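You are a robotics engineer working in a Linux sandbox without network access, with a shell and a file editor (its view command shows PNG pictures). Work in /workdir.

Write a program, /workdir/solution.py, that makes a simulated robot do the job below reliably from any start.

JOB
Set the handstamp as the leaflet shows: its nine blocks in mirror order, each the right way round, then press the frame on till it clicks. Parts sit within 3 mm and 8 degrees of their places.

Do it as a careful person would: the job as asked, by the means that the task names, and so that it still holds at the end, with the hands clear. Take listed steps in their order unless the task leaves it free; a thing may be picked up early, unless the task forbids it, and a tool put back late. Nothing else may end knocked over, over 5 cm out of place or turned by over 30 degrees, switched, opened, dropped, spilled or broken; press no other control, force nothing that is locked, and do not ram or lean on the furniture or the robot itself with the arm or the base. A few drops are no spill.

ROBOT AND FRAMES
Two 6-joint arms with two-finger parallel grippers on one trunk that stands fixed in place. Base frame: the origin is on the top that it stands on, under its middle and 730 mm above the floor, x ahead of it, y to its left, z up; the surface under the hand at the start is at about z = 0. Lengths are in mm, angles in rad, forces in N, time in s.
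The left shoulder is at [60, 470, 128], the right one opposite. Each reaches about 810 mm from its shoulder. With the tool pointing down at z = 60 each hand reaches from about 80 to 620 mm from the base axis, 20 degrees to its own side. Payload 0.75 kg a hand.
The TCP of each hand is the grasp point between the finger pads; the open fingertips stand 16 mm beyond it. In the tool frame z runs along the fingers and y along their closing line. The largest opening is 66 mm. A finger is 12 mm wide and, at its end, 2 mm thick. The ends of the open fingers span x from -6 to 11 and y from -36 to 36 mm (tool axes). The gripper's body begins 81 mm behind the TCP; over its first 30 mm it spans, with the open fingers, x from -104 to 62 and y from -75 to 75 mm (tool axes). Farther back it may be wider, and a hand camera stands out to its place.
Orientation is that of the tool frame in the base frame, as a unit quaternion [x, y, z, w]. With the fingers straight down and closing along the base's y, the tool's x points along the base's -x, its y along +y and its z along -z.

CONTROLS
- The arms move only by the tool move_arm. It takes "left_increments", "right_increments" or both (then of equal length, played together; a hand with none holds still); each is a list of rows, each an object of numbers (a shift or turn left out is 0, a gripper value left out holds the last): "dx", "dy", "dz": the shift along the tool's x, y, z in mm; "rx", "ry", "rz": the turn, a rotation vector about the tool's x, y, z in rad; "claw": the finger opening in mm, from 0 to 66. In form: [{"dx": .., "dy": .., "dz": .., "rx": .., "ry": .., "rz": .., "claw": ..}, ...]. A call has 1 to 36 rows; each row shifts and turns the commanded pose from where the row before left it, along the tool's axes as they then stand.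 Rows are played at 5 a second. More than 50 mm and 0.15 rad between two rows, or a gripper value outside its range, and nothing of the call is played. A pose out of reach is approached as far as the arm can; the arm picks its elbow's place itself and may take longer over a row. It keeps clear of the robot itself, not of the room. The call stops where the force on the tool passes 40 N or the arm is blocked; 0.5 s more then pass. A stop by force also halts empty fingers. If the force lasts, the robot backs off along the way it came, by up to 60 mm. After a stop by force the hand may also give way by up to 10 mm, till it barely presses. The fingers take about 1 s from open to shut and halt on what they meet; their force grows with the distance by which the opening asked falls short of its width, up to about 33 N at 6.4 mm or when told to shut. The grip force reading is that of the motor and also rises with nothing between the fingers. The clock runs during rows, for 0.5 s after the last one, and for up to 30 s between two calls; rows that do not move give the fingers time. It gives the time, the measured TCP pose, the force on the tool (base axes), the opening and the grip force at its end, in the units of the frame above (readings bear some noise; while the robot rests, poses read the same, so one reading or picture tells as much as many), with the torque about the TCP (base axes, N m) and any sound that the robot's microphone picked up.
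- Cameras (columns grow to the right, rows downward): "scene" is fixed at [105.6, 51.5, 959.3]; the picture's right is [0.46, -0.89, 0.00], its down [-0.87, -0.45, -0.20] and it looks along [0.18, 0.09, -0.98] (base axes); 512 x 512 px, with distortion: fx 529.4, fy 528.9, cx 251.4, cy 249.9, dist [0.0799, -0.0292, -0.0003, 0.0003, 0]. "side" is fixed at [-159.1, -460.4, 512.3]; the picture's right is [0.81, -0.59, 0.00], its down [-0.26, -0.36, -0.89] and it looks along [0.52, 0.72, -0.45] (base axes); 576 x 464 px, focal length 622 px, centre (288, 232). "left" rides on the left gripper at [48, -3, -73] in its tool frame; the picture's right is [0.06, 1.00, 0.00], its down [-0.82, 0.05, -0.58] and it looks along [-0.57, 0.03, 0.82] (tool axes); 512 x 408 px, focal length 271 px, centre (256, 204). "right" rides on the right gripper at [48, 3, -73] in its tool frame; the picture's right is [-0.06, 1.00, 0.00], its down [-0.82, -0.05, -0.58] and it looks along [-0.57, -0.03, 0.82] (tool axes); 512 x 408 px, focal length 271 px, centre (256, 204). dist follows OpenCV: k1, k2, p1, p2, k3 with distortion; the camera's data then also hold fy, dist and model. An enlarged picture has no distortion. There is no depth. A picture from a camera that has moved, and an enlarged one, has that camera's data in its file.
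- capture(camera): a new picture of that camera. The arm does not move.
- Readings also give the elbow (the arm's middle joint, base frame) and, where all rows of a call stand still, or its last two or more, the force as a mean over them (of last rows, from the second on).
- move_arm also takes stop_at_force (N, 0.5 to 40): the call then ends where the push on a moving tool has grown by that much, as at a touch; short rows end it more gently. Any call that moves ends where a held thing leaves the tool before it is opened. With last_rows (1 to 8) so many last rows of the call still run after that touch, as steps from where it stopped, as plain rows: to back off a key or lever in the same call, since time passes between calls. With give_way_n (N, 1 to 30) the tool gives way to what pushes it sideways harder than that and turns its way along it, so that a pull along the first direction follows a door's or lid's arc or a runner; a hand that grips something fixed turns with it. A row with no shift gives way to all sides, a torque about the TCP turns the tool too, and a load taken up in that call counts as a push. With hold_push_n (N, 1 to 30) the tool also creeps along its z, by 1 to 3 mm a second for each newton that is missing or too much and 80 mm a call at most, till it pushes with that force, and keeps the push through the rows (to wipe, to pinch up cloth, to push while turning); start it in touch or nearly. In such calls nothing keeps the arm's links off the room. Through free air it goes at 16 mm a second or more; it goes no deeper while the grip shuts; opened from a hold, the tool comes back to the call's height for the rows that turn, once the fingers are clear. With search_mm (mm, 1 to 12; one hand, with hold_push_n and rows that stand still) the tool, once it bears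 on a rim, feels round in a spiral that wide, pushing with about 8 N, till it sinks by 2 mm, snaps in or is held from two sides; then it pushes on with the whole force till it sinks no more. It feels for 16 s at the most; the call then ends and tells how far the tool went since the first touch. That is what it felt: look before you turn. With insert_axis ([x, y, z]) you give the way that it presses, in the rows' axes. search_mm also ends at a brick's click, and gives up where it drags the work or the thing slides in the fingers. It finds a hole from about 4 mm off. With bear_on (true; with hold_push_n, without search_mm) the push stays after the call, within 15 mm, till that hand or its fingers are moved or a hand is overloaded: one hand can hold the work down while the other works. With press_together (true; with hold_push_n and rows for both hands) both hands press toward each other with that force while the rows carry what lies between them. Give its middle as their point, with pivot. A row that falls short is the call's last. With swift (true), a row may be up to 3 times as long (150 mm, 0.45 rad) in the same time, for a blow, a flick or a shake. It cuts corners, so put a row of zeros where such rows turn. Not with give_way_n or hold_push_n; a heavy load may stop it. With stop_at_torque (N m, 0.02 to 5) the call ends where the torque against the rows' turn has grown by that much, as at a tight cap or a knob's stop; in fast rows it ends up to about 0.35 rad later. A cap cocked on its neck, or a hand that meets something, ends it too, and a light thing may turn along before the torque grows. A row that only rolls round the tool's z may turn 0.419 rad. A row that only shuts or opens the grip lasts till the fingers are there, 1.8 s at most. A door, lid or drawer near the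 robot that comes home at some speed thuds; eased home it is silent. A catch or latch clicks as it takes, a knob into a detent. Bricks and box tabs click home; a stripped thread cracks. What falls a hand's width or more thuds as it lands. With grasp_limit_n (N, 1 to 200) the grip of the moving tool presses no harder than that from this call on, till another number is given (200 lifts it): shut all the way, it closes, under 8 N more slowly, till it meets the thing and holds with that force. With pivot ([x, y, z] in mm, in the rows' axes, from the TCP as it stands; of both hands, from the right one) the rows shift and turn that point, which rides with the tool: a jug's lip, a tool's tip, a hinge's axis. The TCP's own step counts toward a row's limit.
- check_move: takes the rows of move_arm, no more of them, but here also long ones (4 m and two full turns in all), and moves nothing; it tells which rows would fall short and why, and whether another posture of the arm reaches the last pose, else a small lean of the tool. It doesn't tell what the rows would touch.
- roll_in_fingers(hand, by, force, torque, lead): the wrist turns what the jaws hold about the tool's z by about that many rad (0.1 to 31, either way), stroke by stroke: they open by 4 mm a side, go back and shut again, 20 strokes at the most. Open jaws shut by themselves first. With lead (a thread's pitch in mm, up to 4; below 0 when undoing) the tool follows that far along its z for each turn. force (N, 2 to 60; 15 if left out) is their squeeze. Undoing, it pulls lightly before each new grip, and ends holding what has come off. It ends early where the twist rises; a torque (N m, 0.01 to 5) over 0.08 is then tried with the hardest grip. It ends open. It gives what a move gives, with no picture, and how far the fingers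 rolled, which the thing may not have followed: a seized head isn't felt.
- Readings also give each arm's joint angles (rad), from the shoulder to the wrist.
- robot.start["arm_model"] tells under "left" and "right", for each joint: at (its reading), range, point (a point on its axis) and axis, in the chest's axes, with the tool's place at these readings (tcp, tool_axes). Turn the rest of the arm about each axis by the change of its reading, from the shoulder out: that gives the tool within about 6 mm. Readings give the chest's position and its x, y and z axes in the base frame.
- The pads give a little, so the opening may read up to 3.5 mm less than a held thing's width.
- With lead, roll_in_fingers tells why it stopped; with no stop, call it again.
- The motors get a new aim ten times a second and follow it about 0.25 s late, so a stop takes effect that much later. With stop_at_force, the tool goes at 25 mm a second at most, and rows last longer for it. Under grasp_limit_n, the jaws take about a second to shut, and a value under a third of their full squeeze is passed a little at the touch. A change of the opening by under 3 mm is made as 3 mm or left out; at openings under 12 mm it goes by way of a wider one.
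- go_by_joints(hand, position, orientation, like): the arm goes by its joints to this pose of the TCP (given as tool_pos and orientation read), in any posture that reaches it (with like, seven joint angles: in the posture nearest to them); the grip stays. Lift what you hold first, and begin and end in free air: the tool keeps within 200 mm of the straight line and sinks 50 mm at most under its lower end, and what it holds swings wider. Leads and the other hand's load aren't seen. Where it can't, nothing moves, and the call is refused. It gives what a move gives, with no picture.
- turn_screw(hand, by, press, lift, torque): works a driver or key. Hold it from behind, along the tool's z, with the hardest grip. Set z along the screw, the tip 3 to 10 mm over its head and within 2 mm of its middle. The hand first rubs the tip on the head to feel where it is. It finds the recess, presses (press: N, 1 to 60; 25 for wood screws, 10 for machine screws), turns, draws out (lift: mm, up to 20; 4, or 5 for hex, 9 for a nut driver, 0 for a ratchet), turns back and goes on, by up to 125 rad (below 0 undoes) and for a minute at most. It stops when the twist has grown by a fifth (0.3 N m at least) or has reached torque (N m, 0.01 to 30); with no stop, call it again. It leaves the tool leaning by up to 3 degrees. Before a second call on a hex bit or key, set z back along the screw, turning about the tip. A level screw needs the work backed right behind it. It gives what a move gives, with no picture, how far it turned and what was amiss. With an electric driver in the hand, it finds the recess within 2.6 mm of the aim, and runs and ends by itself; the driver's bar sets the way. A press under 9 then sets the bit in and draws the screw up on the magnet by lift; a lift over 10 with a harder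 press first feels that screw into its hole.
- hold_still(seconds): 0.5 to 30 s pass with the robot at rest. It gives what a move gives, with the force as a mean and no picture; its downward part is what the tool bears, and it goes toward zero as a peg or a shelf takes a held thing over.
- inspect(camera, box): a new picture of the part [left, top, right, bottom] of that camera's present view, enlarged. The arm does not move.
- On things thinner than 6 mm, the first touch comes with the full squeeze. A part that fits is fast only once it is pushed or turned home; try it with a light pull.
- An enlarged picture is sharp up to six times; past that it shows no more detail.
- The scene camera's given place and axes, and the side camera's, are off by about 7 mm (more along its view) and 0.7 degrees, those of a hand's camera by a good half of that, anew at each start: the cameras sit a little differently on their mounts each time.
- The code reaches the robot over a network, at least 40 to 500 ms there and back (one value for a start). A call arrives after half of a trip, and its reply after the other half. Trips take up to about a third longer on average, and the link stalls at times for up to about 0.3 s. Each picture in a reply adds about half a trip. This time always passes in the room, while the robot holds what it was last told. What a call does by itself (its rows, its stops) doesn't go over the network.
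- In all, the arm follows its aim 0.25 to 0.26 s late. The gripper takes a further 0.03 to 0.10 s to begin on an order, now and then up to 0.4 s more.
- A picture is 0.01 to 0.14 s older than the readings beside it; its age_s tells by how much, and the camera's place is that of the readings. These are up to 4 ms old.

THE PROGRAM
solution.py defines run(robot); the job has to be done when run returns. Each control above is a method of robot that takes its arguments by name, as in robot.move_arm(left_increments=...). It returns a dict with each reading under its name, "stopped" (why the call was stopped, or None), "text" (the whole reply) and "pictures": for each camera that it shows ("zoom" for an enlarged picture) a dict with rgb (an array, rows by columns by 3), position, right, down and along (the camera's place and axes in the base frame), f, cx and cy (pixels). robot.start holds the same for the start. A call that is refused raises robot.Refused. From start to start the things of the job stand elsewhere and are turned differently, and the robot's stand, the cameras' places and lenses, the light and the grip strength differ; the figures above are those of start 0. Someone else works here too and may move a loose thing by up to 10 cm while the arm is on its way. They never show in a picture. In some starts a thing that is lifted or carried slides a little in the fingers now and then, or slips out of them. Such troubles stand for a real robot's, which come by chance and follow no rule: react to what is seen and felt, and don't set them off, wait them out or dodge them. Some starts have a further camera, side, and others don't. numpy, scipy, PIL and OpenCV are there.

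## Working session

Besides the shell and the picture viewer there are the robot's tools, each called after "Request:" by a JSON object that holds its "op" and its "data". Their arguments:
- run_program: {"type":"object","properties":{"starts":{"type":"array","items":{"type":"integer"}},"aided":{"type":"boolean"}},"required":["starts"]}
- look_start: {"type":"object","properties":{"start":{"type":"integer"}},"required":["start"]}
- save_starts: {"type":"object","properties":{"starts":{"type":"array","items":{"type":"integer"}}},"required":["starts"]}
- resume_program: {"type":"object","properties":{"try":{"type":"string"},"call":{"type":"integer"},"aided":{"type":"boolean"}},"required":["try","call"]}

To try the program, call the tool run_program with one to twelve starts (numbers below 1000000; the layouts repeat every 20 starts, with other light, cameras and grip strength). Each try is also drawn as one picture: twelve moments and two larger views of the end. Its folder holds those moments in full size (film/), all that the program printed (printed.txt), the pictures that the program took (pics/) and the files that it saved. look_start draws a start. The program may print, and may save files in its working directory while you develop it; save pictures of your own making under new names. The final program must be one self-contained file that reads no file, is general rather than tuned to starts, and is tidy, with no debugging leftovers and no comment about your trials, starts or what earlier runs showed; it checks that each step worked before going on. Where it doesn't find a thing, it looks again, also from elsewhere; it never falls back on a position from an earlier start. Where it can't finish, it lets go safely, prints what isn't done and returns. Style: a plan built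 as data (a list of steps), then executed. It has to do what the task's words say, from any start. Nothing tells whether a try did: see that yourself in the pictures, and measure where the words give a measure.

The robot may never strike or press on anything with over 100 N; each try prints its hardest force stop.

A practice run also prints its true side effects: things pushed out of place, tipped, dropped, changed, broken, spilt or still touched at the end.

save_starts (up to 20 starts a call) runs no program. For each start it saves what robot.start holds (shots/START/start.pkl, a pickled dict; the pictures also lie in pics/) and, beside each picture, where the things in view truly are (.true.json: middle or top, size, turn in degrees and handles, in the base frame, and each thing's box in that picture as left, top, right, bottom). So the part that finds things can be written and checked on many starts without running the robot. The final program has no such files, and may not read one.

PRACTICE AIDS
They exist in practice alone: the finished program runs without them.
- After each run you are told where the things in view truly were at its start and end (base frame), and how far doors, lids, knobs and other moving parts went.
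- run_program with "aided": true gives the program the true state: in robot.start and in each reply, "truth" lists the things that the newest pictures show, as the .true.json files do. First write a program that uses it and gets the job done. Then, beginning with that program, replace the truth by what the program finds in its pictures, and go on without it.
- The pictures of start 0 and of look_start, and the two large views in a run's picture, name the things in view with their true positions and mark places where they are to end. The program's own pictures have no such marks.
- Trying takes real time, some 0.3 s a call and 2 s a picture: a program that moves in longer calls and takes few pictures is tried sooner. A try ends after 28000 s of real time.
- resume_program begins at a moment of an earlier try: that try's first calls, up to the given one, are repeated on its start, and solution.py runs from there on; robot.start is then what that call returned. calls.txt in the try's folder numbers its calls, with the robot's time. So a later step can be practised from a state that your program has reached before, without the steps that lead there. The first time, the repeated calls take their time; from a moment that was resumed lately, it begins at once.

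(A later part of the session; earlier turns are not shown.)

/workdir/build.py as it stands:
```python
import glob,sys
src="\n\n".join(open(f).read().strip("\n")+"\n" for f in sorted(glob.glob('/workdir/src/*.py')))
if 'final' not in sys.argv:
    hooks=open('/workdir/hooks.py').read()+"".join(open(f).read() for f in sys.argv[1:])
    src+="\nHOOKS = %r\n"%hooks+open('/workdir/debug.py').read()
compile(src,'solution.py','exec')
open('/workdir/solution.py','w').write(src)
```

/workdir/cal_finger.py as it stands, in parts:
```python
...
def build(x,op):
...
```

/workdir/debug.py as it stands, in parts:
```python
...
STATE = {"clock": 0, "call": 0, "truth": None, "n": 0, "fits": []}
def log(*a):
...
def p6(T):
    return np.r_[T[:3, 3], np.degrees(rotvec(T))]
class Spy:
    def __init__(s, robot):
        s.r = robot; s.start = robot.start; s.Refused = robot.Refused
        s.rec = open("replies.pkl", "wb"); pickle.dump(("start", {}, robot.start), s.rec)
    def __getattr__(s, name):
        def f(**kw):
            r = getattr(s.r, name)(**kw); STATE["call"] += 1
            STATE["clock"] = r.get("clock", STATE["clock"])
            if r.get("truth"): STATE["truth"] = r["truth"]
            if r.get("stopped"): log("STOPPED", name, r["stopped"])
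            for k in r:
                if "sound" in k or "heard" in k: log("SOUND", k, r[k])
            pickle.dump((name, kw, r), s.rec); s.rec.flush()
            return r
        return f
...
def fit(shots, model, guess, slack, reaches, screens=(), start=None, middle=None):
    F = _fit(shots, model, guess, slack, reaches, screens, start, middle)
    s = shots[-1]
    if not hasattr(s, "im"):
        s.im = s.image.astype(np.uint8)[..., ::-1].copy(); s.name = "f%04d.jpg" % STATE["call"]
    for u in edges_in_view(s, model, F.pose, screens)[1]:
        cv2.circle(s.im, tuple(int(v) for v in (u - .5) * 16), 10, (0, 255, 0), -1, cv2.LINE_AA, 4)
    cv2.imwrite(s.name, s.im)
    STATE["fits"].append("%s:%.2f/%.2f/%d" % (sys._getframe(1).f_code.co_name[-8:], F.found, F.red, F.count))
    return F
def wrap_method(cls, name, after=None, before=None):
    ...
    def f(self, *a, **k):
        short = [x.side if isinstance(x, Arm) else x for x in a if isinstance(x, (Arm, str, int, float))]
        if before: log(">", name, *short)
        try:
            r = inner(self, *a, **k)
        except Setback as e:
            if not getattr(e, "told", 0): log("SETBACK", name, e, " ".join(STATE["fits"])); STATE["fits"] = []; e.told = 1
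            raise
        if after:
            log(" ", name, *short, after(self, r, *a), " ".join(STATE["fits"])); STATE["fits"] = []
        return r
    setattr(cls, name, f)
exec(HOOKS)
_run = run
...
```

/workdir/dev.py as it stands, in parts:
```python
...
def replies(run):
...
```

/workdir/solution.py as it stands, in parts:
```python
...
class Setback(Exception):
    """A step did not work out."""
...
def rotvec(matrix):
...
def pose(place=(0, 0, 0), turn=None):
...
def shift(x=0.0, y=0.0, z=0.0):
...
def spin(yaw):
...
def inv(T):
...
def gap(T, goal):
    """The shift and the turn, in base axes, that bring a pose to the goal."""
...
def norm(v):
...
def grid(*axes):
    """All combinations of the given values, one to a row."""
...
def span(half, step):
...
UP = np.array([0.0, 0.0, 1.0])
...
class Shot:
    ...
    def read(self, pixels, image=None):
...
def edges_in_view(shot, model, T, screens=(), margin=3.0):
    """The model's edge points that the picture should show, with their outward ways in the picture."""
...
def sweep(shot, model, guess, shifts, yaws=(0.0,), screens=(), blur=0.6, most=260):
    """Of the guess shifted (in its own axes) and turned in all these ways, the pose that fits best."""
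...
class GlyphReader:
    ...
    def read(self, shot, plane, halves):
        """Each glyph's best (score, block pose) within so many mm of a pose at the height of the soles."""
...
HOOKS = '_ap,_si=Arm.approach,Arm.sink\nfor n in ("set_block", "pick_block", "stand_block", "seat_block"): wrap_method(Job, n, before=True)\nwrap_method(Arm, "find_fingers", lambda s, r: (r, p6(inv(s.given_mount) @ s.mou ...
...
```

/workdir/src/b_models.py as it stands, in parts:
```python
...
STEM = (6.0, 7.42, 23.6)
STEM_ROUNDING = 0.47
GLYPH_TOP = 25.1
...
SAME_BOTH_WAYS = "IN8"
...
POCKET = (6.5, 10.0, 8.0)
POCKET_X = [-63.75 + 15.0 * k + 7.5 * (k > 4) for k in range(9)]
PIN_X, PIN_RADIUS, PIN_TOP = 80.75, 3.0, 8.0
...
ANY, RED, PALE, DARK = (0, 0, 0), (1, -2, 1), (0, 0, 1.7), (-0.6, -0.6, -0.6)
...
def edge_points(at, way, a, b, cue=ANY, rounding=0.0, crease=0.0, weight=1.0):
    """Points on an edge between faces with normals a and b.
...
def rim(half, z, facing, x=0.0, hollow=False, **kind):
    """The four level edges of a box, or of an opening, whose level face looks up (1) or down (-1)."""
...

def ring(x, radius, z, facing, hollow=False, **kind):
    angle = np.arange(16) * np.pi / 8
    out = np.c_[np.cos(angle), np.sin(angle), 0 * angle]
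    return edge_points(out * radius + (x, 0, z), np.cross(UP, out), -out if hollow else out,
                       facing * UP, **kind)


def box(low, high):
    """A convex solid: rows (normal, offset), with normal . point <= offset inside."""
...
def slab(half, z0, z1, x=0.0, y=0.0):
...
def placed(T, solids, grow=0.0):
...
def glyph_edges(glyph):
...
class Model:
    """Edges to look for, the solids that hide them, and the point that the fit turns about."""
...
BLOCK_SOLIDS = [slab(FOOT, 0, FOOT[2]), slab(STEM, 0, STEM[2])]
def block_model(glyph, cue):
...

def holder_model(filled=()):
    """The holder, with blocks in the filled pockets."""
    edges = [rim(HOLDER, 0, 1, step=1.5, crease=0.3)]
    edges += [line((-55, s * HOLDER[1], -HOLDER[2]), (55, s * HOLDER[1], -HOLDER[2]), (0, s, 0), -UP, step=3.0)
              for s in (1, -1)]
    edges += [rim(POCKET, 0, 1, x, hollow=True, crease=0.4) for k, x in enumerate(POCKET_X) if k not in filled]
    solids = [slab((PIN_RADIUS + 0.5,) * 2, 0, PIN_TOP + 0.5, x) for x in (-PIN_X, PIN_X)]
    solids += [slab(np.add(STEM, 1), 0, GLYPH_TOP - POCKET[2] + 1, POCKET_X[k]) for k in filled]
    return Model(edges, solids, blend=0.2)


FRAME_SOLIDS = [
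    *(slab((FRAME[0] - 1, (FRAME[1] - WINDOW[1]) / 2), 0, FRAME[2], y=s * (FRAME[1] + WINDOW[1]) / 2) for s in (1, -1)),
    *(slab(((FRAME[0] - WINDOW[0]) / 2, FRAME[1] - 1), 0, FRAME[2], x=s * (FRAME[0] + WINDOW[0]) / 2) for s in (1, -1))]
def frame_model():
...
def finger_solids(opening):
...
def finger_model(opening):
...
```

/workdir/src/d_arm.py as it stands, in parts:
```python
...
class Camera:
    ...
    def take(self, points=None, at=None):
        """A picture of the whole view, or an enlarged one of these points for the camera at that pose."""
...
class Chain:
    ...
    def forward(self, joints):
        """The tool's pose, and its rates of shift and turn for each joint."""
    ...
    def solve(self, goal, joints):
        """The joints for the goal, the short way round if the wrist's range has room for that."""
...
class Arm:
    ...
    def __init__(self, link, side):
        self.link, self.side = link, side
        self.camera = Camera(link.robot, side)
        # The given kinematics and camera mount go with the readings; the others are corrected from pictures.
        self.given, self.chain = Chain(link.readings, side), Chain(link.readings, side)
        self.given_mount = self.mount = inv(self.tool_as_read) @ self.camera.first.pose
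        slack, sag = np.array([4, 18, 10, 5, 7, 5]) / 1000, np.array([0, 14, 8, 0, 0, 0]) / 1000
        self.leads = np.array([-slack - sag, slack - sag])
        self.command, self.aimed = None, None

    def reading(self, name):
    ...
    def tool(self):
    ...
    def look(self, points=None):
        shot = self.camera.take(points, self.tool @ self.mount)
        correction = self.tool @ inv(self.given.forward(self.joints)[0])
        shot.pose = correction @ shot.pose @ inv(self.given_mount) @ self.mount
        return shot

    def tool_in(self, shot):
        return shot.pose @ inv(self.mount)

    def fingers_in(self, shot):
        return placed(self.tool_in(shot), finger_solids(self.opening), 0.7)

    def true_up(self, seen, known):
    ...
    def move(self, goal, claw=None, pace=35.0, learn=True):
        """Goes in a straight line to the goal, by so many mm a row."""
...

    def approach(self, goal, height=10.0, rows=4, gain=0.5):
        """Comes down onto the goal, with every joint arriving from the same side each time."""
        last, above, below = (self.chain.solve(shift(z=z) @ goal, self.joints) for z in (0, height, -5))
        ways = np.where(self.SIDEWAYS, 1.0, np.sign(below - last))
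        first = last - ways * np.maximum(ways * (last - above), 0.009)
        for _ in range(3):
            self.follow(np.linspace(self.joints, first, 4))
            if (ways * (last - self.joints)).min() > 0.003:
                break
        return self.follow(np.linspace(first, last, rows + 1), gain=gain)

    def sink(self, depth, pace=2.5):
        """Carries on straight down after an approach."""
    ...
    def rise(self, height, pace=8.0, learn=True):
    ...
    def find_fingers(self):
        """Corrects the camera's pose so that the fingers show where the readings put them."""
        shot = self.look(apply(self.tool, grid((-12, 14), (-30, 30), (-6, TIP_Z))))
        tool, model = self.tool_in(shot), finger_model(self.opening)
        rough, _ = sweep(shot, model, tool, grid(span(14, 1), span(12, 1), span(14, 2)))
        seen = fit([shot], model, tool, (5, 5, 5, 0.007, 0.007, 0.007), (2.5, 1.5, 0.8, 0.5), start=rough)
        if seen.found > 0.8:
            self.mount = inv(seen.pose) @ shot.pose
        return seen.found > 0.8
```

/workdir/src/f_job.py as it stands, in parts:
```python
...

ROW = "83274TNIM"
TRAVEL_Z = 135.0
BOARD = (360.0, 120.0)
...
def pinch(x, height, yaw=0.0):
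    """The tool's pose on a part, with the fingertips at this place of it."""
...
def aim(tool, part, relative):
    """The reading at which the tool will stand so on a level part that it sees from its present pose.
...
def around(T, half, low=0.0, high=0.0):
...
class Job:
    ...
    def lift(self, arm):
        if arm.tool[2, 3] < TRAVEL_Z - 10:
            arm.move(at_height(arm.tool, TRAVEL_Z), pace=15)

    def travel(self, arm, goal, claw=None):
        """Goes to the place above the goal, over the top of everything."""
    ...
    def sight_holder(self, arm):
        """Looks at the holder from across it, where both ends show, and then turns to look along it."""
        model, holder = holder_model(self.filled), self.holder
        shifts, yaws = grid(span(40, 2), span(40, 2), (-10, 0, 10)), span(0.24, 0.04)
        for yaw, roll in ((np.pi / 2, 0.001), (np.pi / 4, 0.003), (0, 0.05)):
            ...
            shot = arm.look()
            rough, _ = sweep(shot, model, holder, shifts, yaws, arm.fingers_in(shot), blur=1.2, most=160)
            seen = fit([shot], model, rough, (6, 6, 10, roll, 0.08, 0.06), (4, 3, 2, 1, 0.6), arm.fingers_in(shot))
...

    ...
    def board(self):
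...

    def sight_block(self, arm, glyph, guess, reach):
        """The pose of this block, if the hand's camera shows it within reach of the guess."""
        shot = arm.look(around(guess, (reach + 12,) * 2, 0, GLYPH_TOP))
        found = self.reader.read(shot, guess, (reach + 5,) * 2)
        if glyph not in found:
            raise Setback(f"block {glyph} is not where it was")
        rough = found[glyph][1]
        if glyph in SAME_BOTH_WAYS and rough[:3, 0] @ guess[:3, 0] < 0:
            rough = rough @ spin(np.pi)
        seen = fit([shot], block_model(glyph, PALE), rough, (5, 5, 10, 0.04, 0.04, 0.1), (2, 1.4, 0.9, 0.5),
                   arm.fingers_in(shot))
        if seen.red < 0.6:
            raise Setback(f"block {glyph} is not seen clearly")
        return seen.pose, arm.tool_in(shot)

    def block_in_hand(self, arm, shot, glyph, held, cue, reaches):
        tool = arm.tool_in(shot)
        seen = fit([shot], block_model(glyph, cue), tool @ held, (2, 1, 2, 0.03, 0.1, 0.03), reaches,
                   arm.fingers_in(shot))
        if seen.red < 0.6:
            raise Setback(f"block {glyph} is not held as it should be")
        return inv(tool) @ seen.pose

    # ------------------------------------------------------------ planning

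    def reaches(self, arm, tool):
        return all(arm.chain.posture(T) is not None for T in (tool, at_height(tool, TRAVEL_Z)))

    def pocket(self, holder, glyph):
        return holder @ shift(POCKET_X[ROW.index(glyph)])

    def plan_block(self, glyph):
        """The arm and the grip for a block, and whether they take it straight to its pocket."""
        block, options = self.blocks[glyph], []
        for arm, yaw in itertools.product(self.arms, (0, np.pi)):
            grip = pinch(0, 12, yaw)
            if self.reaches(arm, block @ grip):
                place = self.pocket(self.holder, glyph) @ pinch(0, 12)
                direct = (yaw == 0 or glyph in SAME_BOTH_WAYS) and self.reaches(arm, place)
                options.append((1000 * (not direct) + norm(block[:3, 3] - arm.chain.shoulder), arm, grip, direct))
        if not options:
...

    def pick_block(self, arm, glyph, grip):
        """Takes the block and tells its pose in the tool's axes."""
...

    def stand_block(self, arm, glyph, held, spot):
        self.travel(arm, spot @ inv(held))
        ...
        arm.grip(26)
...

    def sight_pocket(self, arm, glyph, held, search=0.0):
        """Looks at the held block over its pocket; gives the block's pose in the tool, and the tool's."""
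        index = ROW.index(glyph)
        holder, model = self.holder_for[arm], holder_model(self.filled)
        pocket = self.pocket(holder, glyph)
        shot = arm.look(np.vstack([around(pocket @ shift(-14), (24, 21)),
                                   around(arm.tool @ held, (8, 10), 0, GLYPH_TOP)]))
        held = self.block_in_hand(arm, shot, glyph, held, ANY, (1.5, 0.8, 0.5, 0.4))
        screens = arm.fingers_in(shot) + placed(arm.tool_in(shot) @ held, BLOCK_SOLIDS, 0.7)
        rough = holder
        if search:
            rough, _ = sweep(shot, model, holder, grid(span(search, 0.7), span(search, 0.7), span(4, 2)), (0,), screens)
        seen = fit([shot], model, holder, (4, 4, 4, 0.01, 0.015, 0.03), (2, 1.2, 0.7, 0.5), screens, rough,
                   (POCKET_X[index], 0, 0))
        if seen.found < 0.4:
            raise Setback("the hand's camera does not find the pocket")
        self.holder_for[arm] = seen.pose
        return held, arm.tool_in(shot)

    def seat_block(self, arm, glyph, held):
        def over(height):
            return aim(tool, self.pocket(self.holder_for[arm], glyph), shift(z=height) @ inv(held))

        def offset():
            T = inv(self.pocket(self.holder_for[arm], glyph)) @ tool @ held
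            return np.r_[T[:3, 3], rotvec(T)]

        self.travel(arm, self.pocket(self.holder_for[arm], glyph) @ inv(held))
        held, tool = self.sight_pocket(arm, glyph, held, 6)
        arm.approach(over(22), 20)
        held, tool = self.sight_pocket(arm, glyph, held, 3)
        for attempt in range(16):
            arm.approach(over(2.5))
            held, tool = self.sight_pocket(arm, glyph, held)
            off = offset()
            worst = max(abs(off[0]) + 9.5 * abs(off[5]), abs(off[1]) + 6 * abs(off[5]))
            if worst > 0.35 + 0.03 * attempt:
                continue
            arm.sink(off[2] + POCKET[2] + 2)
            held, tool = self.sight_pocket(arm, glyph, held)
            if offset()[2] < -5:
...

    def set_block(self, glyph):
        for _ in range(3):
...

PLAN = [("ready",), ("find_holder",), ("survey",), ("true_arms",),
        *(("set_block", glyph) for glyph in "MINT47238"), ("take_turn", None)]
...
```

```bash
cd /workdir && python3 - <<'E'
import re
def sub(f,a,b,n=1):
    s=open(f).read(); assert a in s,(f,a[:50]); open(f,'w').write(s.replace(a,b) if n==0 else s.replace(a,b,n))
d='src/d_arm.py'
sub(d,'''        self.given_mount = self.mount = inv(self.tool_as_read) @ self.camera.first.pose
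''','''        self.mount = inv(self.tool_as_read) @ self.camera.first.pose
''')
sub(d,'''        # The given kinematics and camera mount go with the readings; the others are corrected from pictures.''','''        # The given kinematics go with the readings; the others, and the camera's mount, are corrected from pictures.''')
sub(d,'''        shot = self.camera.take(points, self.tool @ self.mount)
        correction = self.tool @ inv(self.given.forward(self.joints)[0])
        shot.pose = correction @ shot.pose @ inv(self.given_mount) @ self.mount
        return shot

    def tool_in(self, shot):
        return shot.pose @ inv(self.mount)

    def fingers_in(self, shot):
        return placed(self.tool_in(shot), finger_solids(self.opening), 0.7)
''','''        shot = self.camera.take(points, self.tool @ self.mount)
        shot.pose = self.tool @ self.mount
        return shot

    @property
    def fingers(self):
        return placed(self.tool, finger_solids(self.opening), 0.7)
''')
sub(d,'''    def approach(self, goal, height=10.0, rows=4, gain=0.5):
        """Comes down onto the goal, with every joint arriving from the same side each time."""
        last, above, below = (self.chain.solve(shift(z=z) @ goal, self.joints) for z in (0, height, -5))
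        ways = np.where(self.SIDEWAYS, 1.0, np.sign(below - last))
''','''    def approach(self, goal, height=10.0, side=(0, 1, 0)):
        """Comes down onto the goal a little from one side, with every joint arriving the same way each time."""
        last, above, below = (self.chain.solve(shift(z=z) @ goal, self.joints) for z in (0, height, -5))
        toward_side = side @ self.chain.forward(last)[1][:3] > 10
        ways = np.where(self.SIDEWAYS, 1.0 - 2 * toward_side, np.sign(below - last))
''')
sub(d,"np.linspace(first, last, rows + 1), gain=gain)","np.linspace(first, last, 5), gain=0.5)")
sub(d,"tool, model = self.tool_in(shot), finger_model(self.opening)","tool, model = self.tool, finger_model(self.opening)")
b='src/b_models.py'
sub(b,'''def ring(x, radius, z, facing, hollow=False, **kind):
    angle = np.arange(16) * np.pi / 8
    out = np.c_[np.cos(angle), np.sin(angle), 0 * angle]
    return edge_points(out * radius + (x, 0, z), np.cross(UP, out), -out if hollow else out,
                       facing * UP, **kind)


''','')
sub(b,'''def holder_model(filled=()):''','''def glyph_model(glyph):
    return Model([glyph_edges(glyph)], BLOCK_SOLIDS, (0, 0, GLYPH_TOP))


def row_model():
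    """The tops of the nine blocks as they stand in the holder."""
    edges, solids = [], []
    for glyph, x in zip(ROW, POCKET_X):
        edges += [glyph_edges(glyph), rim(STEM, STEM[2], 1, cue=PALE, rounding=STEM_ROUNDING)]
        for part in edges[-2:]:
            part["at"] += (x, 0, -POCKET[2])
        solids.append(slab(STEM, 0, STEM[2] - POCKET[2], x))
    return Model(edges, solids, (0, 0, STEM[2] - POCKET[2]))


def holder_model(filled=()):''')
sub(b,'''POCKET_X = [''','''ROW = "MINT47238"[::-1]
POCKET_X = [''')
j='src/f_job.py'
sub(j,'ROW = "83274TNIM"\n','')
sub(j,'arm.fingers_in(shot)','arm.fingers',0)
sub(j,'arm.tool_in(shot)','arm.tool',0)
s=open(j).read()
a=s.index('    def sight_block('); e=s.index('    # ------------------------------------------------------------ planning')
s=s[:a]+'''    def sight_block(self, arm, glyph, guess, reach):
        """The pose of this block, if the hand's camera shows it within reach of the guess."""
        shot = arm.look(around(guess, (reach + 12,) * 2, 0, GLYPH_TOP))
        found = self.reader.read(shot, guess, (reach + 5,) * 2)
        if glyph not in found:
            raise Setback(f"block {glyph} is not where it was")
        rough = found[glyph][1]
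        if glyph in SAME_BOTH_WAYS and rough[:3, 0] @ guess[:3, 0] < 0:
            rough = rough @ spin(np.pi)
        seen = fit([shot], block_model(glyph, PALE), rough, (5, 5, 10, 0.04, 0.04, 0.1), (2, 1.4, 0.9, 0.5), arm.fingers)
        if seen.red < 0.6:
            raise Setback(f"block {glyph} is not seen clearly")
        return seen.pose

    def block_in_hand(self, arm, glyph, held):
        """The pose of the held block in the tool's axes, measured against the plain board."""
        guess, model = arm.tool @ held, block_model(glyph, PALE)
        shot = arm.look(around(guess, (16, 16), -4, GLYPH_TOP + 4))
        seen = fit([shot], model, guess, (2, 1, 2, 0.03, 0.1, 0.03), (3, 2, 1, 0.6, 0.4), arm.fingers)
        if seen.red < 0.6:
            raise Setback(f"block {glyph} is not held as it should be")
        return inv(arm.tool) @ seen.pose

    def slide(self, arm, shot, glyph, held):
        """How far the glyph of the held block shows from where it should."""
        guess = arm.tool @ held
        seen = fit([shot], glyph_model(glyph), guess, (3, 3, 0.01, 0.001, 0.001, 0.001), (3, 1.5, 0.8, 0.5), arm.fingers)
        return norm(seen.pose[:3, 3] - guess[:3, 3]) if seen.red > 0.6 else np.inf

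    def look_along(self, arm, part, low, high):
        """Enlarged pictures of a long part, piece by piece."""
        return [arm.look(around(part @ shift(x), (half, 22), low, high)) for x, half in ((-55, 25), (-5, 28), (55, 38))]

    def sight_frame(self, arm, guess, reach):
        model, shot = frame_model(), arm.look()
        turn = reach / 100
        rough, _ = sweep(shot, model, guess, grid(span(reach, reach / 15), span(reach, reach / 15), (-4, 0, 4)),
                         span(turn, turn / 6), arm.fingers, blur=max(0.6, reach / 25), most=160)
        seen = fit([shot], model, rough, (6, 6, 6, 0.02, 0.04, 0.05), (4, 3, 2, 1, 0.6), arm.fingers)
        if seen.found < 0.5:
            raise Setback("the frame is not where it was")
        return seen.pose

    def frame_in_hand(self, arm, held, shots, reaches):
        seen = fit(shots, frame_model(), arm.tool @ held, (2, 1, 2, 0.015, 0.05, 0.02), reaches, arm.fingers,
                   middle=inv(held)[:3, 3] * (1, 0, 0))
        if seen.found < 0.5:
            raise Setback("the frame is not held as it should be")
        return inv(arm.tool) @ seen.pose

'''+s[e:]
a=s.index('    def pick_block('); e=s.index('    def stand_block(')
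s=s[:a]+'''    def descend(self, arm, grip, sight):
        """Brings the open fingers down to their grip on a part, as often as needed looking where it is."""
        part = sight(30)
        arm.move(aim(arm.tool, part, shift(z=30) @ grip), pace=15)
        part = sight(8, part)
        for _ in range(5):
            arm.approach(aim(arm.tool, part, shift(z=18) @ grip))
            part = sight(8, part)
            off = (inv(part) @ arm.tool @ inv(grip))[:3, 3]
            if norm(off[:2]) < 1.5:
                break
        level = arm.tool[2, 3] - off[2]
        arm.sink(arm.chain.forward(arm.aimed)[0][2, 3] - level)
        for _ in range(3):
            if arm.tool[2, 3] > level + 1.5:
                arm.sink(0.8 * (arm.tool[2, 3] - level))

    def pick_block(self, arm, glyph, grip):
        """Takes the block and tells its pose in the tool's axes."""
        self.travel(arm, self.blocks[glyph] @ grip, claw=26)
        self.descend(arm, grip, lambda reach, guess=self.blocks[glyph]: self.sight_block(arm, glyph, guess, reach))
        arm.grip(0, 20)
        if not 10 < arm.opening < 17:
            raise Setback(f"the fingers missed block {glyph}")
        arm.rise(25, learn=False)
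        return self.block_in_hand(arm, glyph, inv(grip))

'''+s[e:]
a=s.index('    def sight_pocket('); e=s.index('    def set_block(')
s=s[:a]+'''    def sight_pocket(self, arm, glyph, held, search=0.0):
        """The held block's shift and turn from its pocket's mouth, and how far it has slid in the fingers."""
        holder, model = self.holder_for[arm], holder_model(self.filled)
        shot = arm.look(np.vstack([around(self.pocket(holder, glyph) @ shift(-14), (24, 21)),
                                   around(arm.tool @ held, (8, 10), 0, GLYPH_TOP)]))
        screens = arm.fingers + placed(arm.tool @ held, BLOCK_SOLIDS, 0.7)
        rough = holder
        if search:
            rough, _ = sweep(shot, model, holder, grid(span(search, 0.7), span(search, 0.7), span(4, 2)), (0,), screens)
        seen = fit([shot], model, holder, (4, 4, 4, 0.01, 0.01, 0.03), (2, 1.2, 0.7, 0.5), screens, rough,
                   (POCKET_X[ROW.index(glyph)], 0, 0))
        if seen.found < 0.4:
            raise Setback("the hand's camera does not find the pocket")
        self.holder_for[arm] = seen.pose
        off = inv(self.pocket(seen.pose, glyph)) @ arm.tool @ held
        return np.r_[off[:3, 3], rotvec(off)], self.slide(arm, shot, glyph, held)

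    def seat_block(self, arm, glyph, held):
        def hover(height, away=0.0, descent=10.0):
            pocket = self.pocket(self.holder_for[arm], glyph)
            arm.approach(aim(arm.tool, pocket, shift(-away, 0, height) @ inv(held)), descent, -pocket[:3, 0])

        self.travel(arm, self.pocket(self.holder_for[arm], glyph) @ inv(held))
        self.sight_pocket(arm, glyph, held, 6)
        hover(22, descent=20)
        self.sight_pocket(arm, glyph, held, 3)
        for attempt in range(16):
            hover(2.5, 0.2)
            off, slide = self.sight_pocket(arm, glyph, held)
            if max(abs(off[0]) + 9.5 * abs(off[5]), abs(off[1]) + 6 * abs(off[5])) > 0.45 + 0.03 * attempt:
                continue
            arm.sink(off[2] + 4.5)
            off, slide = self.sight_pocket(arm, glyph, held)
            if off[2] + 2 * slide < -1.5:
                arm.sink(off[2] + POCKET[2] + 0.5)
                arm.grip(26)
                arm.rise(25, learn=False)
                self.filled.add(ROW.index(glyph))
                del self.blocks[glyph]
                return
            arm.rise(8, learn=False)
        raise Setback(f"block {glyph} does not go into its pocket")

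'''+s[e:]
a=s.index('PLAN = [')
s=s[:a].rstrip('\n')+'''

    # ------------------------------------------------------------ handling the frame

    def plan_frame(self):
        """The arm, the grip, and the frame and the holder with their x axes leading away from that arm."""
        for x in (-25, -35, -45, -55, -65):
            grip, options = pinch(x, 2), []
            for arm, first, second in itertools.product(self.arms, (0, np.pi), (0, np.pi)):
                frame, holder = self.frame @ spin(first), self.holder @ spin(second)
                if frame[:3, 0] @ holder[:3, 0] > -0.1 and self.reaches(arm, frame @ grip) and self.reaches(arm, holder @ grip):
                    far = max(norm((T @ grip)[:3, 3] - arm.chain.shoulder) for T in (frame, holder))
                    options.append((far, arm, grip, frame, spin(second)))
            if options:
                return min(options, key=lambda option: option[0])[1:]
        raise Setback("the frame is out of reach")

    def sight_row(self, arm, shots, screens, search=0.0):
        holder, model = self.holder_for[arm], row_model()
        rough = holder
        if search:
            rough, _ = sweep(shots[1], model, holder, grid(span(search, 0.7), span(search, 0.7), span(4, 2)),
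                             span(0.02, 0.02), screens)
        seen = fit(shots, model, holder, (4, 4, 3, 0.005, 0.01, 0.03), (2, 1.2, 0.7, 0.5), screens, rough)
        if seen.red < 0.5:
            raise Setback("the hand's camera does not find the row of blocks")
        self.holder_for[arm] = seen.pose

    def sight_window(self, arm, way, held, search=0.0):
        """The held frame's pose in the tool's axes, and its shift and turn from its place on the holder."""
        shots = self.look_along(arm, self.holder_for[arm] @ way, 10, 30 + 5 * search)
        held = self.frame_in_hand(arm, held, shots, (1.5, 0.8, 0.5))
        self.sight_row(arm, shots, arm.fingers + placed(arm.tool @ held, FRAME_SOLIDS, 0.3), search)
        off = inv(self.holder_for[arm] @ way) @ arm.tool @ held
        return held, np.r_[off[:3, 3], rotvec(off)]

    def lay_frame(self):
        def hover(height, descent=10.0):
            arm.approach(aim(arm.tool, self.holder_for[arm] @ way, shift(z=height) @ inv(held)), descent)

        arm, grip, frame, way = self.plan_frame()
        held, top = inv(grip), GLYPH_TOP - POCKET[2]
        self.travel(arm, self.holder_for[arm] @ way @ grip, claw=52)
        self.sight_row(arm, self.look_along(arm, self.holder_for[arm] @ way, 0, 20), arm.fingers, 8)
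        hover(top + 10, 20)
        self.sight_row(arm, self.look_along(arm, self.holder_for[arm] @ way, 0, 20), arm.fingers, 3)
        self.travel(arm, frame @ grip, claw=52)
        self.descend(arm, grip, lambda reach, guess=frame: self.sight_frame(arm, guess, reach))
        arm.grip(0)
        if not 30 < arm.opening < 38:
            raise Setback("the fingers missed the frame")
        arm.rise(25, learn=False)
        held = self.frame_in_hand(arm, held, self.look_along(arm, arm.tool @ held, -5, 15), (4, 3, 2, 1, 0.6))
        self.travel(arm, self.holder_for[arm] @ way @ inv(held))
        hover(top + 15, 20)
        held, off = self.sight_window(arm, way, held, 3)
        for attempt in range(16):
            hover(top + 3)
            held, off = self.sight_window(arm, way, held)
            if abs(off[0]) > 0.8 or abs(off[1]) + 64 * abs(off[5]) > 0.45 + 0.03 * attempt:
                continue
            arm.sink(off[2] - top + 6)
            held, off = self.sight_window(arm, way, held)
            if off[2] < top - 4:
                arm.sink(off[2] - 6)
                held, off = self.sight_window(arm, way, held)
                arm.sink(off[2] - 2)
                held, off = self.sight_window(arm, way, held)
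                arm.sink(3)
                held, off = self.sight_window(arm, way, held)
                arm.sink(3)
                held, off = self.sight_window(arm, way, held)
                arm.grip(52)
                arm.rise(25, learn=False)
                return
            arm.rise(8, learn=False)
        raise Setback("the frame does not go over the blocks")


PLAN = [("ready",), ("find_holder",), ("survey",), ("true_arms",),
        *(("set_block", glyph) for glyph in "MINT47238"), ("lay_frame",), ("take_turn", None)]


def run(robot):
    job = Job(robot)
    for step, *arguments in PLAN:
        getattr(job, step)(*arguments)
'''
open(j,'w').write(s)
E
cat > hooks.py <<'E'
for n in ("set_block", "pick_block", "stand_block", "seat_block", "lay_frame", "press_frame"): wrap_method(Job, n, before=True)
def o6(v): return v * np.repeat([1, 57.3], 3)
wrap_method(Arm, "find_fingers", lambda s, r: (r, p6(s.mount)[:3]))
wrap_method(Job, "find_holder", lambda s, r: p6(s.holder))
wrap_method(Job, "sight_holder", lambda s, r, arm: p6(s.holder_for[arm]))
wrap_method(Job, "survey", lambda s, r: (" ".join("%s%s" % (g, p6(T)[[0, 1, 5]].round().astype(int).tolist()) for g, T in s.blocks.items()), None if s.frame is None else p6(s.frame)))
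wrap_method(Job, "sight_block", lambda s, r, arm, *a: "%s tip %s" % (p6(r)[[0, 1, 2, 5]], p6(inv(r) @ arm.tool @ inv(pinch(0, 0)))))
wrap_method(Job, "sight_frame", lambda s, r, arm, *a: "%s tip %s" % (p6(r)[[0, 1, 2, 5]], p6(inv(r) @ arm.tool @ inv(pinch(0, 0)))))
wrap_method(Job, "block_in_hand", lambda s, r, *a: "held %s" % p6(pinch(0, 12) @ r))
wrap_method(Job, "frame_in_hand", lambda s, r, *a: "held %s" % p6(inv(r) @ inv(pinch(0, 0))))
wrap_method(Job, "sight_pocket", lambda s, r, arm, g, *a: "off %s slide %.2f H %s" % (o6(r[0]), r[1], p6(spin(np.pi/2) @ s.pocket(s.holder_for[arm], g))))
wrap_method(Job, "sight_row", lambda s, r, arm, *a: "H %s" % p6(spin(np.pi/2) @ s.holder_for[arm]))
wrap_method(Job, "sight_window", lambda s, r, arm, *a: "OFF %s" % o6(r[1]))
wrap_method(Arm, "grip", lambda s, r, *a: (s.opening, s.reading("finger_force")))
wrap_method(Arm, "approach", lambda s, r, goal, *a: "miss %s" % o6(gap(goal, s.tool)))
wrap_method(Arm, "sink", lambda s, r, *a: "%s F %s" % (s.tool[:3, 3], s.reading("ft_force")))
E
python3 - <<'E'
s=open('/workdir/debug.py').read()
s=s.replace('''            for k in r:
                if "sound" in k or "heard" in k: log("SOUND", k, r[k])
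''','''            for k in r:
                if name != "inspect" and k not in KNOWN and not k.startswith(("left", "right", "chest")): log("KEY", k, str(r[k])[:200])
''').replace('class Spy:','KNOWN = ("stopped", "clock", "text", "pictures", "truth")\nclass Spy:')
s=s.replace('''    s = shots[-1]
    if not hasattr(s, "im"):
        s.im = s.image.astype(np.uint8)[..., ::-1].copy(); s.name = "f%04d.jpg" % STATE["call"]
    for u in edges_in_view(s, model, F.pose, screens)[1]:
        cv2.circle(s.im, tuple(int(v) for v in (u - .5) * 16), 10, (0, 255, 0), -1, cv2.LINE_AA, 4)
    cv2.imwrite(s.name, s.im)
''','''    for k, s in enumerate(shots):
        if not hasattr(s, "im"):
            s.im = s.image.astype(np.uint8)[..., ::-1].copy(); s.name = "f%04d.jpg" % (STATE["call"] - len(shots) + 1 + k); s.n = 0
        for u in edges_in_view(s, model, F.pose, screens)[1]:
            cv2.circle(s.im, tuple(int(v) for v in (u - .5) * 16), 10, [(0, 255, 0), (255, 255, 0), (0, 255, 255)][s.n % 3], -1, cv2.LINE_AA, 4)
        cv2.imwrite(s.name, s.im); s.n += 1
''')
s=s.replace("short = [x.side if isinstance(x, Arm) else x for x in a if isinstance(x, (Arm, str, int, float))]","short = [x.side[0] if isinstance(x, Arm) else round(float(x), 1) if isinstance(x, float) else x for x in a if isinstance(x, (Arm, str, int, float))]")
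a=s.index('exec(HOOKS)')
s=s[:a]+'''import base64, zlib
def snapshot(job, index):
    sides = {arm: arm.side for arm in job.arms}
    state = {k: v for k, v in vars(job).items() if k not in ("link", "arms", "scene", "reader", "robot", "cameras")}
    state["holder_for"] = {sides[a]: T for a, T in job.holder_for.items()}; state["working"] = sides.get(job.working)
    arms = [{**{k: v for k, v in vars(a).items() if isinstance(v, (np.ndarray, float, int, type(None)))}, "zero": a.chain.zero} for a in job.arms]
    pickle.dump((index, state, arms, {k: v for k, v in job.link.readings.items() if k not in ("pictures", "arm_model")}), open("state%04d.pkl" % STATE["call"], "wb"))
RESUMED = pickle.loads(zlib.decompress(base64.b64decode(RESUME))) if RESUME else None
_init = Job.__init__
def init(job, robot):
    _init(job, robot)
    if RESUMED:
        index, state, arms, readings = RESUMED[1]
        by = {a.side: a for a in job.arms}
        state["holder_for"] = {by[k]: T for k, T in state["holder_for"].items()}; state["working"] = by.get(state["working"])
        vars(job).update(state); job.link.readings = readings
        for a, d in zip(job.arms, arms):
            a.chain.zero = d.pop("zero"); vars(a).update(d)
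        PLAN.first = index
    PLAN.job = job
Job.__init__ = init
class Plan(list):
    first = 0
    def __iter__(s):
        for i in range(s.first, len(s)):
            snapshot(s.job, i); yield s[i]
exec(HOOKS)
PLAN = Plan(PLAN)
_run = run
def run(robot):
    t0 = time.time()
    try:
        spy = Spy(robot)
        if RESUMED:
            spy.start = RESUMED[0]; STATE["call"] = RESUMED[2]
        pickle.dump(("start", {}, spy.start), spy.rec)
        _run(spy)
    except Exception:
        log(traceback.format_exc()); print(traceback.format_exc()[-150:])
    log("END real %.0f" % (time.time() - t0))
'''
s=s.replace('''s.rec = open("replies.pkl", "wb"); pickle.dump(("start", {}, robot.start), s.rec)''','''s.rec = open("replies.pkl", "wb")''')
open('/workdir/debug.py','w').write(s)
open('/workdir/build.py','w').write('''import glob,sys,pickle,zlib,base64,numpy as np
src="\\n\\n".join(open(f).read().strip("\\n")+"\\n" for f in sorted(glob.glob('/workdir/src/*.py')))
if 'final' not in sys.argv:
    hooks=open('/workdir/hooks.py').read()+"".join(open(f).read() for f in sys.argv[1:] if f.endswith('.py'))
    blob=''
    for a in sys.argv[1:]:
        if ':' in a:
            run,call=a.split(':');d=glob.glob(f'/workdir/runs/{run}*')[0]
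            start=pickle.load(open(d+'/replies.pkl','rb'))[2]
            for p in start['pictures'].values(): p['rgb']=np.zeros_like(p['rgb'])
            blob=base64.b64encode(zlib.compress(pickle.dumps((start,pickle.load(open(d+'/state%04d.pkl'%int(call),'rb')),int(call))))).decode()
    src+="\\nHOOKS = %r\\nRESUME = %r\\n"%(hooks,blob)+open('/workdir/debug.py').read()
compile(src,'solution.py','exec')
open('/workdir/solution.py','w').write(src)
''')
E
python3 build.py && python3 -c "
from dev import *
print(len(row_model().edges))"
```

```text
1780
```

Request:
{"op": "run_program", "data": {"starts": [3]}}

```text
start 3: the program ran to its end; ended at 708 s after 363 calls; force stops 0; side effects: none; picture: runs/014_start3/film.png
truly, at the start (base frame, mm): letter m block middle [299.0, 168.0, 23.0], turned -3.0 degrees; letter i block middle [270.0, -160.0, 23.0], turned -178.0 degrees; letter n block middle [209.0, -184.0, 23.0], turned 138.0 degrees; letter t block middle [221.0, 188.0, 23.0], turned -104.0 degrees; figure four block middle [270.0, -215.0, 23.0], turned -79.0 degrees; figure seven block middle [205.0, 140.0, 23.0], turned -84.0 degrees; figure two block middle [280.0, 266.0, 23.0], turned -67.0 degrees; figure three block middle [302.0, 70.0, 23.0], turned -51.0 degrees; figure eight block middle [228.0, -240.0, 23.0], turned -133.0 degrees; retaining frame middle [344.0, -84.0, 15.0], turned -101.0 degrees; letter k block middle [270.0, -270.0, 23.0], turned -96.0 degrees; type holder middle [220.0, -10.0, 40.0], turned -90.0 degrees; type board middle [280.0, -10.0, 27.0], turned -90.0 degrees; handstamp leaflet middle [560.0, 5.0, 133.0], turned -87.0 degrees; figure six block middle [205.0, -270.0, 23.0], turned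 -83.0 degrees; letter a block middle [205.0, 250.0, 23.0], turned -76.0 degrees
truly, at the end (base frame, mm): letter m block middle [220.0, -75.0, 64.0], turned -89.0 degrees; letter i block middle [220.0, -59.0, 64.0], turned 90.0 degrees; letter n block middle [219.0, -44.0, 64.0], turned 90.0 degrees; letter t block middle [220.0, -29.0, 64.0], turned -90.0 degrees; figure four block middle [220.0, -6.0, 64.0], turned -90.0 degrees; figure seven block middle [220.0, 9.0, 64.0], turned -90.0 degrees; figure two block middle [219.0, 24.0, 64.0], turned -89.0 degrees; figure three block middle [219.0, 39.0, 64.0], turned -90.0 degrees; figure eight block middle [219.0, 55.0, 64.0], turned 91.0 degrees; retaining frame middle [344.0, -84.0, 15.0], turned -101.0 degrees; type board middle [280.0, -10.0, 27.0], turned -90.0 degrees; type holder middle [220.0, -10.0, 40.0], turned -90.0 degrees; letter k block middle [270.0, -270.0, 23.0], turned -96.0 degrees; handstamp leaflet middle [560.0, 5.0, 133.0], turned -87.0 degrees; figure six block middle [205.0, -270.0, 23.0], turned -83.0 degrees; letter a block middle [205.0, 250.0, 23.0], turned -76.0 degrees

  File "solution.py", line 1030, in sight_frame
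    raise Setback("the frame is not where it was")
<run_path>.Setback: the frame is not where it was
```

```bash
cd /workdir && grep -E "sight_pocket|> set" runs/014_start3/log.txt | awk '{$1="";print}' | sed -e 's/sight_pocket//' -e 's/t_pocket://' | cut -c1-150 | head -90; grep -n -A30 "> lay_frame" runs/014_start3/log.txt | cut -c1-200 | head -14; ls runs/014_start3 | grep state
```

```text
 c36 > set_block M
 c76  r M 6 off [-1.66 0.31 50.04 -0.09 0.88 -0.15] slide 0.12 H [ 76.79 227.38 58.53 0.03 -0.55 -0.43] 0.89/0.00/266 slide:1.00/1.00/81
 c79  r M 3 off [ 0.19 2.58 22.95 -0.38 0.31 -0.27] slide 0.09 H [ 76.85 225.83 58.51 0.73 -0.92 -0.24] 0.98/0.00/252 slide:0.99/0.99/80
 c82  r M off [-0.96 1.26 2.54 -0.96 0.27 -0.17] slide 0.12 H [ 76.75 224.73 58.75 1.55 -1.09 -0.01] 0.97/0.00/200 slide:0.98/0.98/79
 c85  r M off [-0.11 -0.28 2.2 -0.88 0.65 0.33] slide 0.09 H [ 76.63 224.5 59.52 2.39 -1.66 -0.15] 0.96/0.00/218 slide:0.99/0.99/80
 c87  r M off [-0.31 0.13 -4.53 -1.45 0.57 0.27] slide 0.10 H [ 76.45 224.17 59.44 2.99 -1.58 -0.03] 0.97/0.00/201 slide:1.00/1.00/81
 c90 > set_block I
 c105  r I 6 off [ 1.87 0. 47.62 0.04 -0.34 0.6 ] slide 0.08 H [ 60.71 227.01 59.56 3.2 -1.37 -0.38] 0.94/0.00/257 slide:1.00/1.00/62
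 c108  r I 3 off [-0.9 0.45 21.96 -0.13 -0.13 -0.34] slide 0.08 H [ 60.83 225.6 59.62 3.47 -1.29 -0.13] 0.97/0.00/225 slide:1.00/1.00/62
 c111  r I off [-0.5 -0.79 2.71 -0.36 0.32 -0.04] slide 0.08 H [ 60.94 224.44 59.5 3.65 -1.56 -0.05] 0.99/0.00/208 slide:1.00/1.00/62
 c114  r I off [ 0.01 -0.51 2.13 -0.16 -0.04 -0.14] slide 0.06 H [ 60.59 224.27 59.48 3.79 -1.68 0.04] 0.97/0.00/202 slide:1.00/1.00/62
 c117  r I off [-0.69 0.67 3.09 -0.05 0.03 0.08] slide 0.06 H [ 60.72 224.55 59.68 3.86 -1.58 -0.01] 0.98/0.00/199 slide:1.00/1.00/62
 c120  r I off [ 0.3 0.25 1.49 -0.26 0.28 -0.11] slide 0.07 H [ 60.76 224.3 59.78 4.04 -1.74 0.04] 0.97/0.00/198 slide:1.00/1.00/62
 c122  r I off [-0.33 0.22 -2.07 -0.23 0.06 -0.01] slide 0.06 H [ 60.74 224.23 59.44 4.06 -1.38 0.01] 0.98/0.00/179 slide:1.00/1.00/62
 c125 > set_block N
 c140  r N 6 off [ 1.79 1.21 45.55 0.08 -0.5 0.61] slide 0.08 H [ 45.02 227.24 59.61 3.93 -1. -0.37] 0.95/0.00/236 slide:1.00/1.00/84
 c144  r N 3 off [-0.64 -1.42 22.41 -0.18 -0.31 -0.13] slide 0.11 H [ 45.31 225.73 59.3 3.83 -0.91 -0.09] 0.98/0.00/207 slide:0.95/0.95/80
 c147  r N off [-1.65 -0.36 3.79 -0.03 0.36 -0.01] slide 0.10 H [ 45.49 224.99 59.26 3.99 -1.01 -0.09] 0.99/0.00/157 slide:0.98/0.98/82
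 c152  r N off [-0.93 0.36 3.16 -0.21 0.12 -0.16] slide 0.10 H [ 45.39 224.81 59.41 4.1 -0.99 -0.12] 0.96/0.00/153 slide:0.95/0.95/80
 c155  r N off [-0.17 0.03 1.65 -0.05 -0.14 0.1 ] slide 0.11 H [ 45.38 224.75 59.43 4.18 -0.96 -0.07] 0.99/0.00/157 slide:0.96/0.96/81
 c157  r N off [-0.07 -0.2 -2.71 -0.11 -0.07 -0.2 ] slide 0.10 H [ 45.31 224.5 59.49 4.24 -1. -0.02] 0.97/0.00/153 slide:1.00/1.00/84
 c160 > set_block T
 c177  l T 6 off [-0.34 0.4 45.5 0.14 0.62 -0.03] slide 0.07 H [ 27.11 218.14 59.23 0.24 -0.5 -0.45] 0.91/0.00/219 slide:1.00/1.00/58
 c182  l T 3 off [-0.45 -0.67 18.06 -0.21 0.66 -0.1 ] slide 0.07 H [ 26.74 218.7 58.95 0.25 -0.79 -0.33] 0.89/0.00/177 slide:1.00/1.00/58
 c185  l T off [-0.48 -0.85 2.18 0.12 0.38 -0.05] slide 0.08 H [ 26.51 218.7 58.93 0.14 -1.16 -0.38] 0.95/0.00/169 slide:1.00/1.00/58
 c188  l T off [-0.18 -0.45 1.64 0.16 -0.12 -0.01] slide 0.07 H [ 26.65 218.94 58.83 0.04 -1.04 -0.32] 0.96/0.00/152 slide:1.00/1.00/58
 c190  l T off [ 0.21 -0.17 -2.87 0.27 0.27 0.01] slide 0.07 H [ 26.48 218.78 59.11 -0.07 -1.42 -0.34] 0.91/0.00/159 slide:1.00/1.00/58
 c193 > set_block 4
 c209  r 4 6 off [ 2.95 0.25 46.31 -0.12 -0.25 0.59] slide 0.08 H [ 6.69 227.79 59.5 4.16 -1. -0.52] 0.95/0.00/271 slide:1.00/1.00/59
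 c212  r 4 3 off [ 0.05 0.9 21.5 0.13 -0.22 -0.22] slide 0.07 H [ 6.86 226.47 59.37 4.06 -0.92 -0.26] 0.98/0.00/251 slide:1.00/1.00/59
 c215  r 4 off [-0.59 0.19 2.19 -0.18 0.2 -0.17] slide 0.07 H [ 7.22 225.62 59.16 4.23 -1.08 -0.13] 0.99/0.00/204 slide:1.00/1.00/59
 c219  r 4 off [-0.33 0.48 2.06 0.02 0.36 -0.08] slide 0.07 H [ 7.23 225.47 59.62 4.25 -1.44 -0.16] 0.99/0.00/222 slide:1.00/1.00/59
 c222  r 4 off [ 0.07 0.48 2.9 0.05 0.2 -0.13] slide 0.08 H [ 7.08 225.44 59.68 4.15 -1.52 -0.13] 0.98/0.00/220 slide:1.00/1.00/59
 c224  r 4 off [-0.35 0.18 -4.82 -0.13 0.11 -0.01] slide 0.07 H [ 7.13 225.05 59.23 4.31 -1.47 -0.06] 0.99/0.00/198 slide:1.00/1.00/59
 c227 > set_block 7
 c244  l 7 6 off [ 0.02 0.62 45.41 -0.11 0.17 -0.01] slide 0.06 H [-11.18 217.92 59.48 -0.05 -1.17 -0.32] 0.88/0.00/251 slide:1.00/1.00/62
 c247  l 7 3 off [-0.75 0.37 21.26 0.14 0.25 -0.28] slide 0.03 H [-11.29 218.18 59.52 -0.09 -1.22 -0.3 ] 0.85/0.00/209 slide:1.00/1.00/62
 c250  l 7 off [-0.33 0.02 3.64 0.2 0.18 -0.07] slide 0.01 H [-11.56 218.37 59.59 -0.24 -1.39 -0.3 ] 0.90/0.00/200 slide:1.00/1.00/62
 c252  l 7 off [-0.39 -0.12 -4.6 0.3 0.11 -0.02] slide 0.03 H [-11.73 218.63 59.32 -0.34 -1.38 -0.29] 0.89/0.00/175 slide:1.00/1.00/62
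 c255 > set_block 2
 c270  l 2 6 off [ 1.49 0.32 45.87 -0.45 0.09 0.05] slide 0.02 H [-26.91 217.51 59.9 -0.17 -1.1 -0.35] 0.94/0.00/256 slide:1.00/1.00/83
 c273  l 2 3 off [-0.93 -0.87 22.99 0.04 0.06 -0.03] slide 0.03 H [-26.17 217.78 59.81 -0.07 -1.11 -0.28] 0.93/0.00/212 slide:1.00/1.00/83
 c276  l 2 off [ 0.31 -0.14 2.84 0.07 0.34 0.05] slide 0.01 H [-26.7 218.22 59.69 -0.16 -1.7 -0.35] 0.97/0.00/197 slide:0.99/0.99/82
 c278  l 2 off [ 0.02 -0.3 -3.75 0.03 0.22 0.07] slide 0.01 H [-26.89 218.47 59.59 -0.14 -1.57 -0.27] 0.96/0.00/172 slide:1.00/1.00/83
 c281 > set_block 3
 c296  l 3 6 off [ 0.54 1.32 48. -0.11 -0.54 0.26] slide 0.02 H [-41.15 217.62 59.88 -0.04 -1.13 -0.22] 0.84/0.00/190 slide:0.96/0.96/81
 c299  l 3 3 off [ 0.23 -1.3 22.27 -0.1 0.06 0.08] slide 0.03 H [-41.4 217.95 59.39 0.04 -1.06 -0.24] 0.91/0.00/158 slide:0.96/0.96/81
 c303  l 3 off [-0.26 -0.03 2.96 0.1 -0.07 -0.25] slide 0.03 H [-41.72 218.24 59.37 0.17 -1.02 -0.24] 0.88/0.00/126 slide:1.00/1.00/84
 c305  l 3 off [-0.13 -0.13 -4.73 0.01 -0.2 -0.26] slide 0.02 H [-41.94 218.37 59.36 0.22 -0.95 -0.17] 0.88/0.00/109 slide:1.00/1.00/84
 c308 > set_block 8
 c327  r 8 6 off [ 2.84 -0.73 43.4 0.14 -0.52 1.23] slide 0.20 H [-54.82 228.54 58.91 4.18 -1.27 -0.89] 0.88/0.00/134 slide:0.98/0.98/90
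 c332  r 8 3 off [-0.41 -0.81 18.84 -0.06 -0.21 -0.22] slide 0.20 H [-54.4 227.21 58.75 4. -1.28 -0.69] 0.88/0.00/95 slide:0.97/0.97/89
 c336  r 8 off [-1.47 -0.73 0.98 0.16 -0.05 -0.18] slide 0.18 H [-53.06 226.35 58.77 3.9 -1.24 -0.5 ] 1.00/0.00/69 slide:0.95/0.95/87
 c339  r 8 off [-0.4 -0.5 0.58 0.03 -0.15 0.05] slide 0.21 H [-52.75 226.02 58.59 3.78 -1.18 -0.42] 1.00/0.00/66 slide:0.89/0.89/82
 c342  r 8 off [ 1.06 0.59 1.7 0.01 -0.01 -0.13] slide 0.19 H [-53.58 226.04 58.63 3.68 -1.12 -0.32] 0.73/0.00/65 slide:0.99/0.99/91
 c345  r 8 off [-0.32 -0.09 3.03 0.19 0.02 -0.02] slide 0.20 H [-53.83 225.99 58.65 3.48 -1.09 -0.34] 0.74/0.00/62 slide:0.93/0.93/86
 c347  r 8 off [-1.27 -0.25 -4.72 0.29 -0.01 0.04] slide 0.18 H [-52.68 225.83 58.52 3.38 -1.07 -0.31] 1.00/0.00/59 slide:1.00/1.00/92
220: 684.9 c350 > lay_frame
221- 695.0 c355   sight_row r 8 H [ 10.92 227.2   61.5    3.26   0.07  -0.28] ight_row:0.75/0.80/961
222- 701.2 c357   approach 20 miss [-0.44  0.69  2.62  0.2  -0.15 -0.04] 
223- 701.2 c360   sight_row r 3 H [ 10.95 225.53  60.54   3.01   1.11  -0.06] ight_row:0.79/0.81/919
224- 707.8 c363 SETBACK sight_frame the frame is not where it was ht_frame:0.36/0.00/170
225- 707.8 c363 Traceback (most recent call last):
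226-  File "solution.py", line 1351, in run
227-    _run(spy)
228-    ~~~~^^^^^
229-  File "solution.py", line 1259, in run
230-    getattr(job, step)(*arguments)
231-    ~~~~~~~~~~~~~~~~~~^^^^^^^^^^^^
232-  File "solution.py", line 1307, in f
233-    r = inner(self, *a, **k)
state0000.pkl
state0006.pkl
state0008.pkl
state0020.pkl
state0036.pkl
state0090.pkl
state0125.pkl
state0160.pkl
state0193.pkl
state0227.pkl
state0255.pkl
state0281.pkl
state0308.pkl
state0350.pkl
```

```bash
cd /workdir/runs/014_start3 && python3 ../../mont.py ../../v/a.png 3 512 f0358.jpg f0359.jpg f0360.jpg f0363.jpg f0345.jpg f0027.jpg; grep survey log.txt | cut -c150-400
```

```text
86, -41] 4[275, -218, -81] I[275, -163, -1] K[274, -272, -96] 6[210, -271, -81]', array([350.83, -89.77,   4.59,   0.  ,   0.  ,  78.66])) nd_frame:0.86/0.00/410
```

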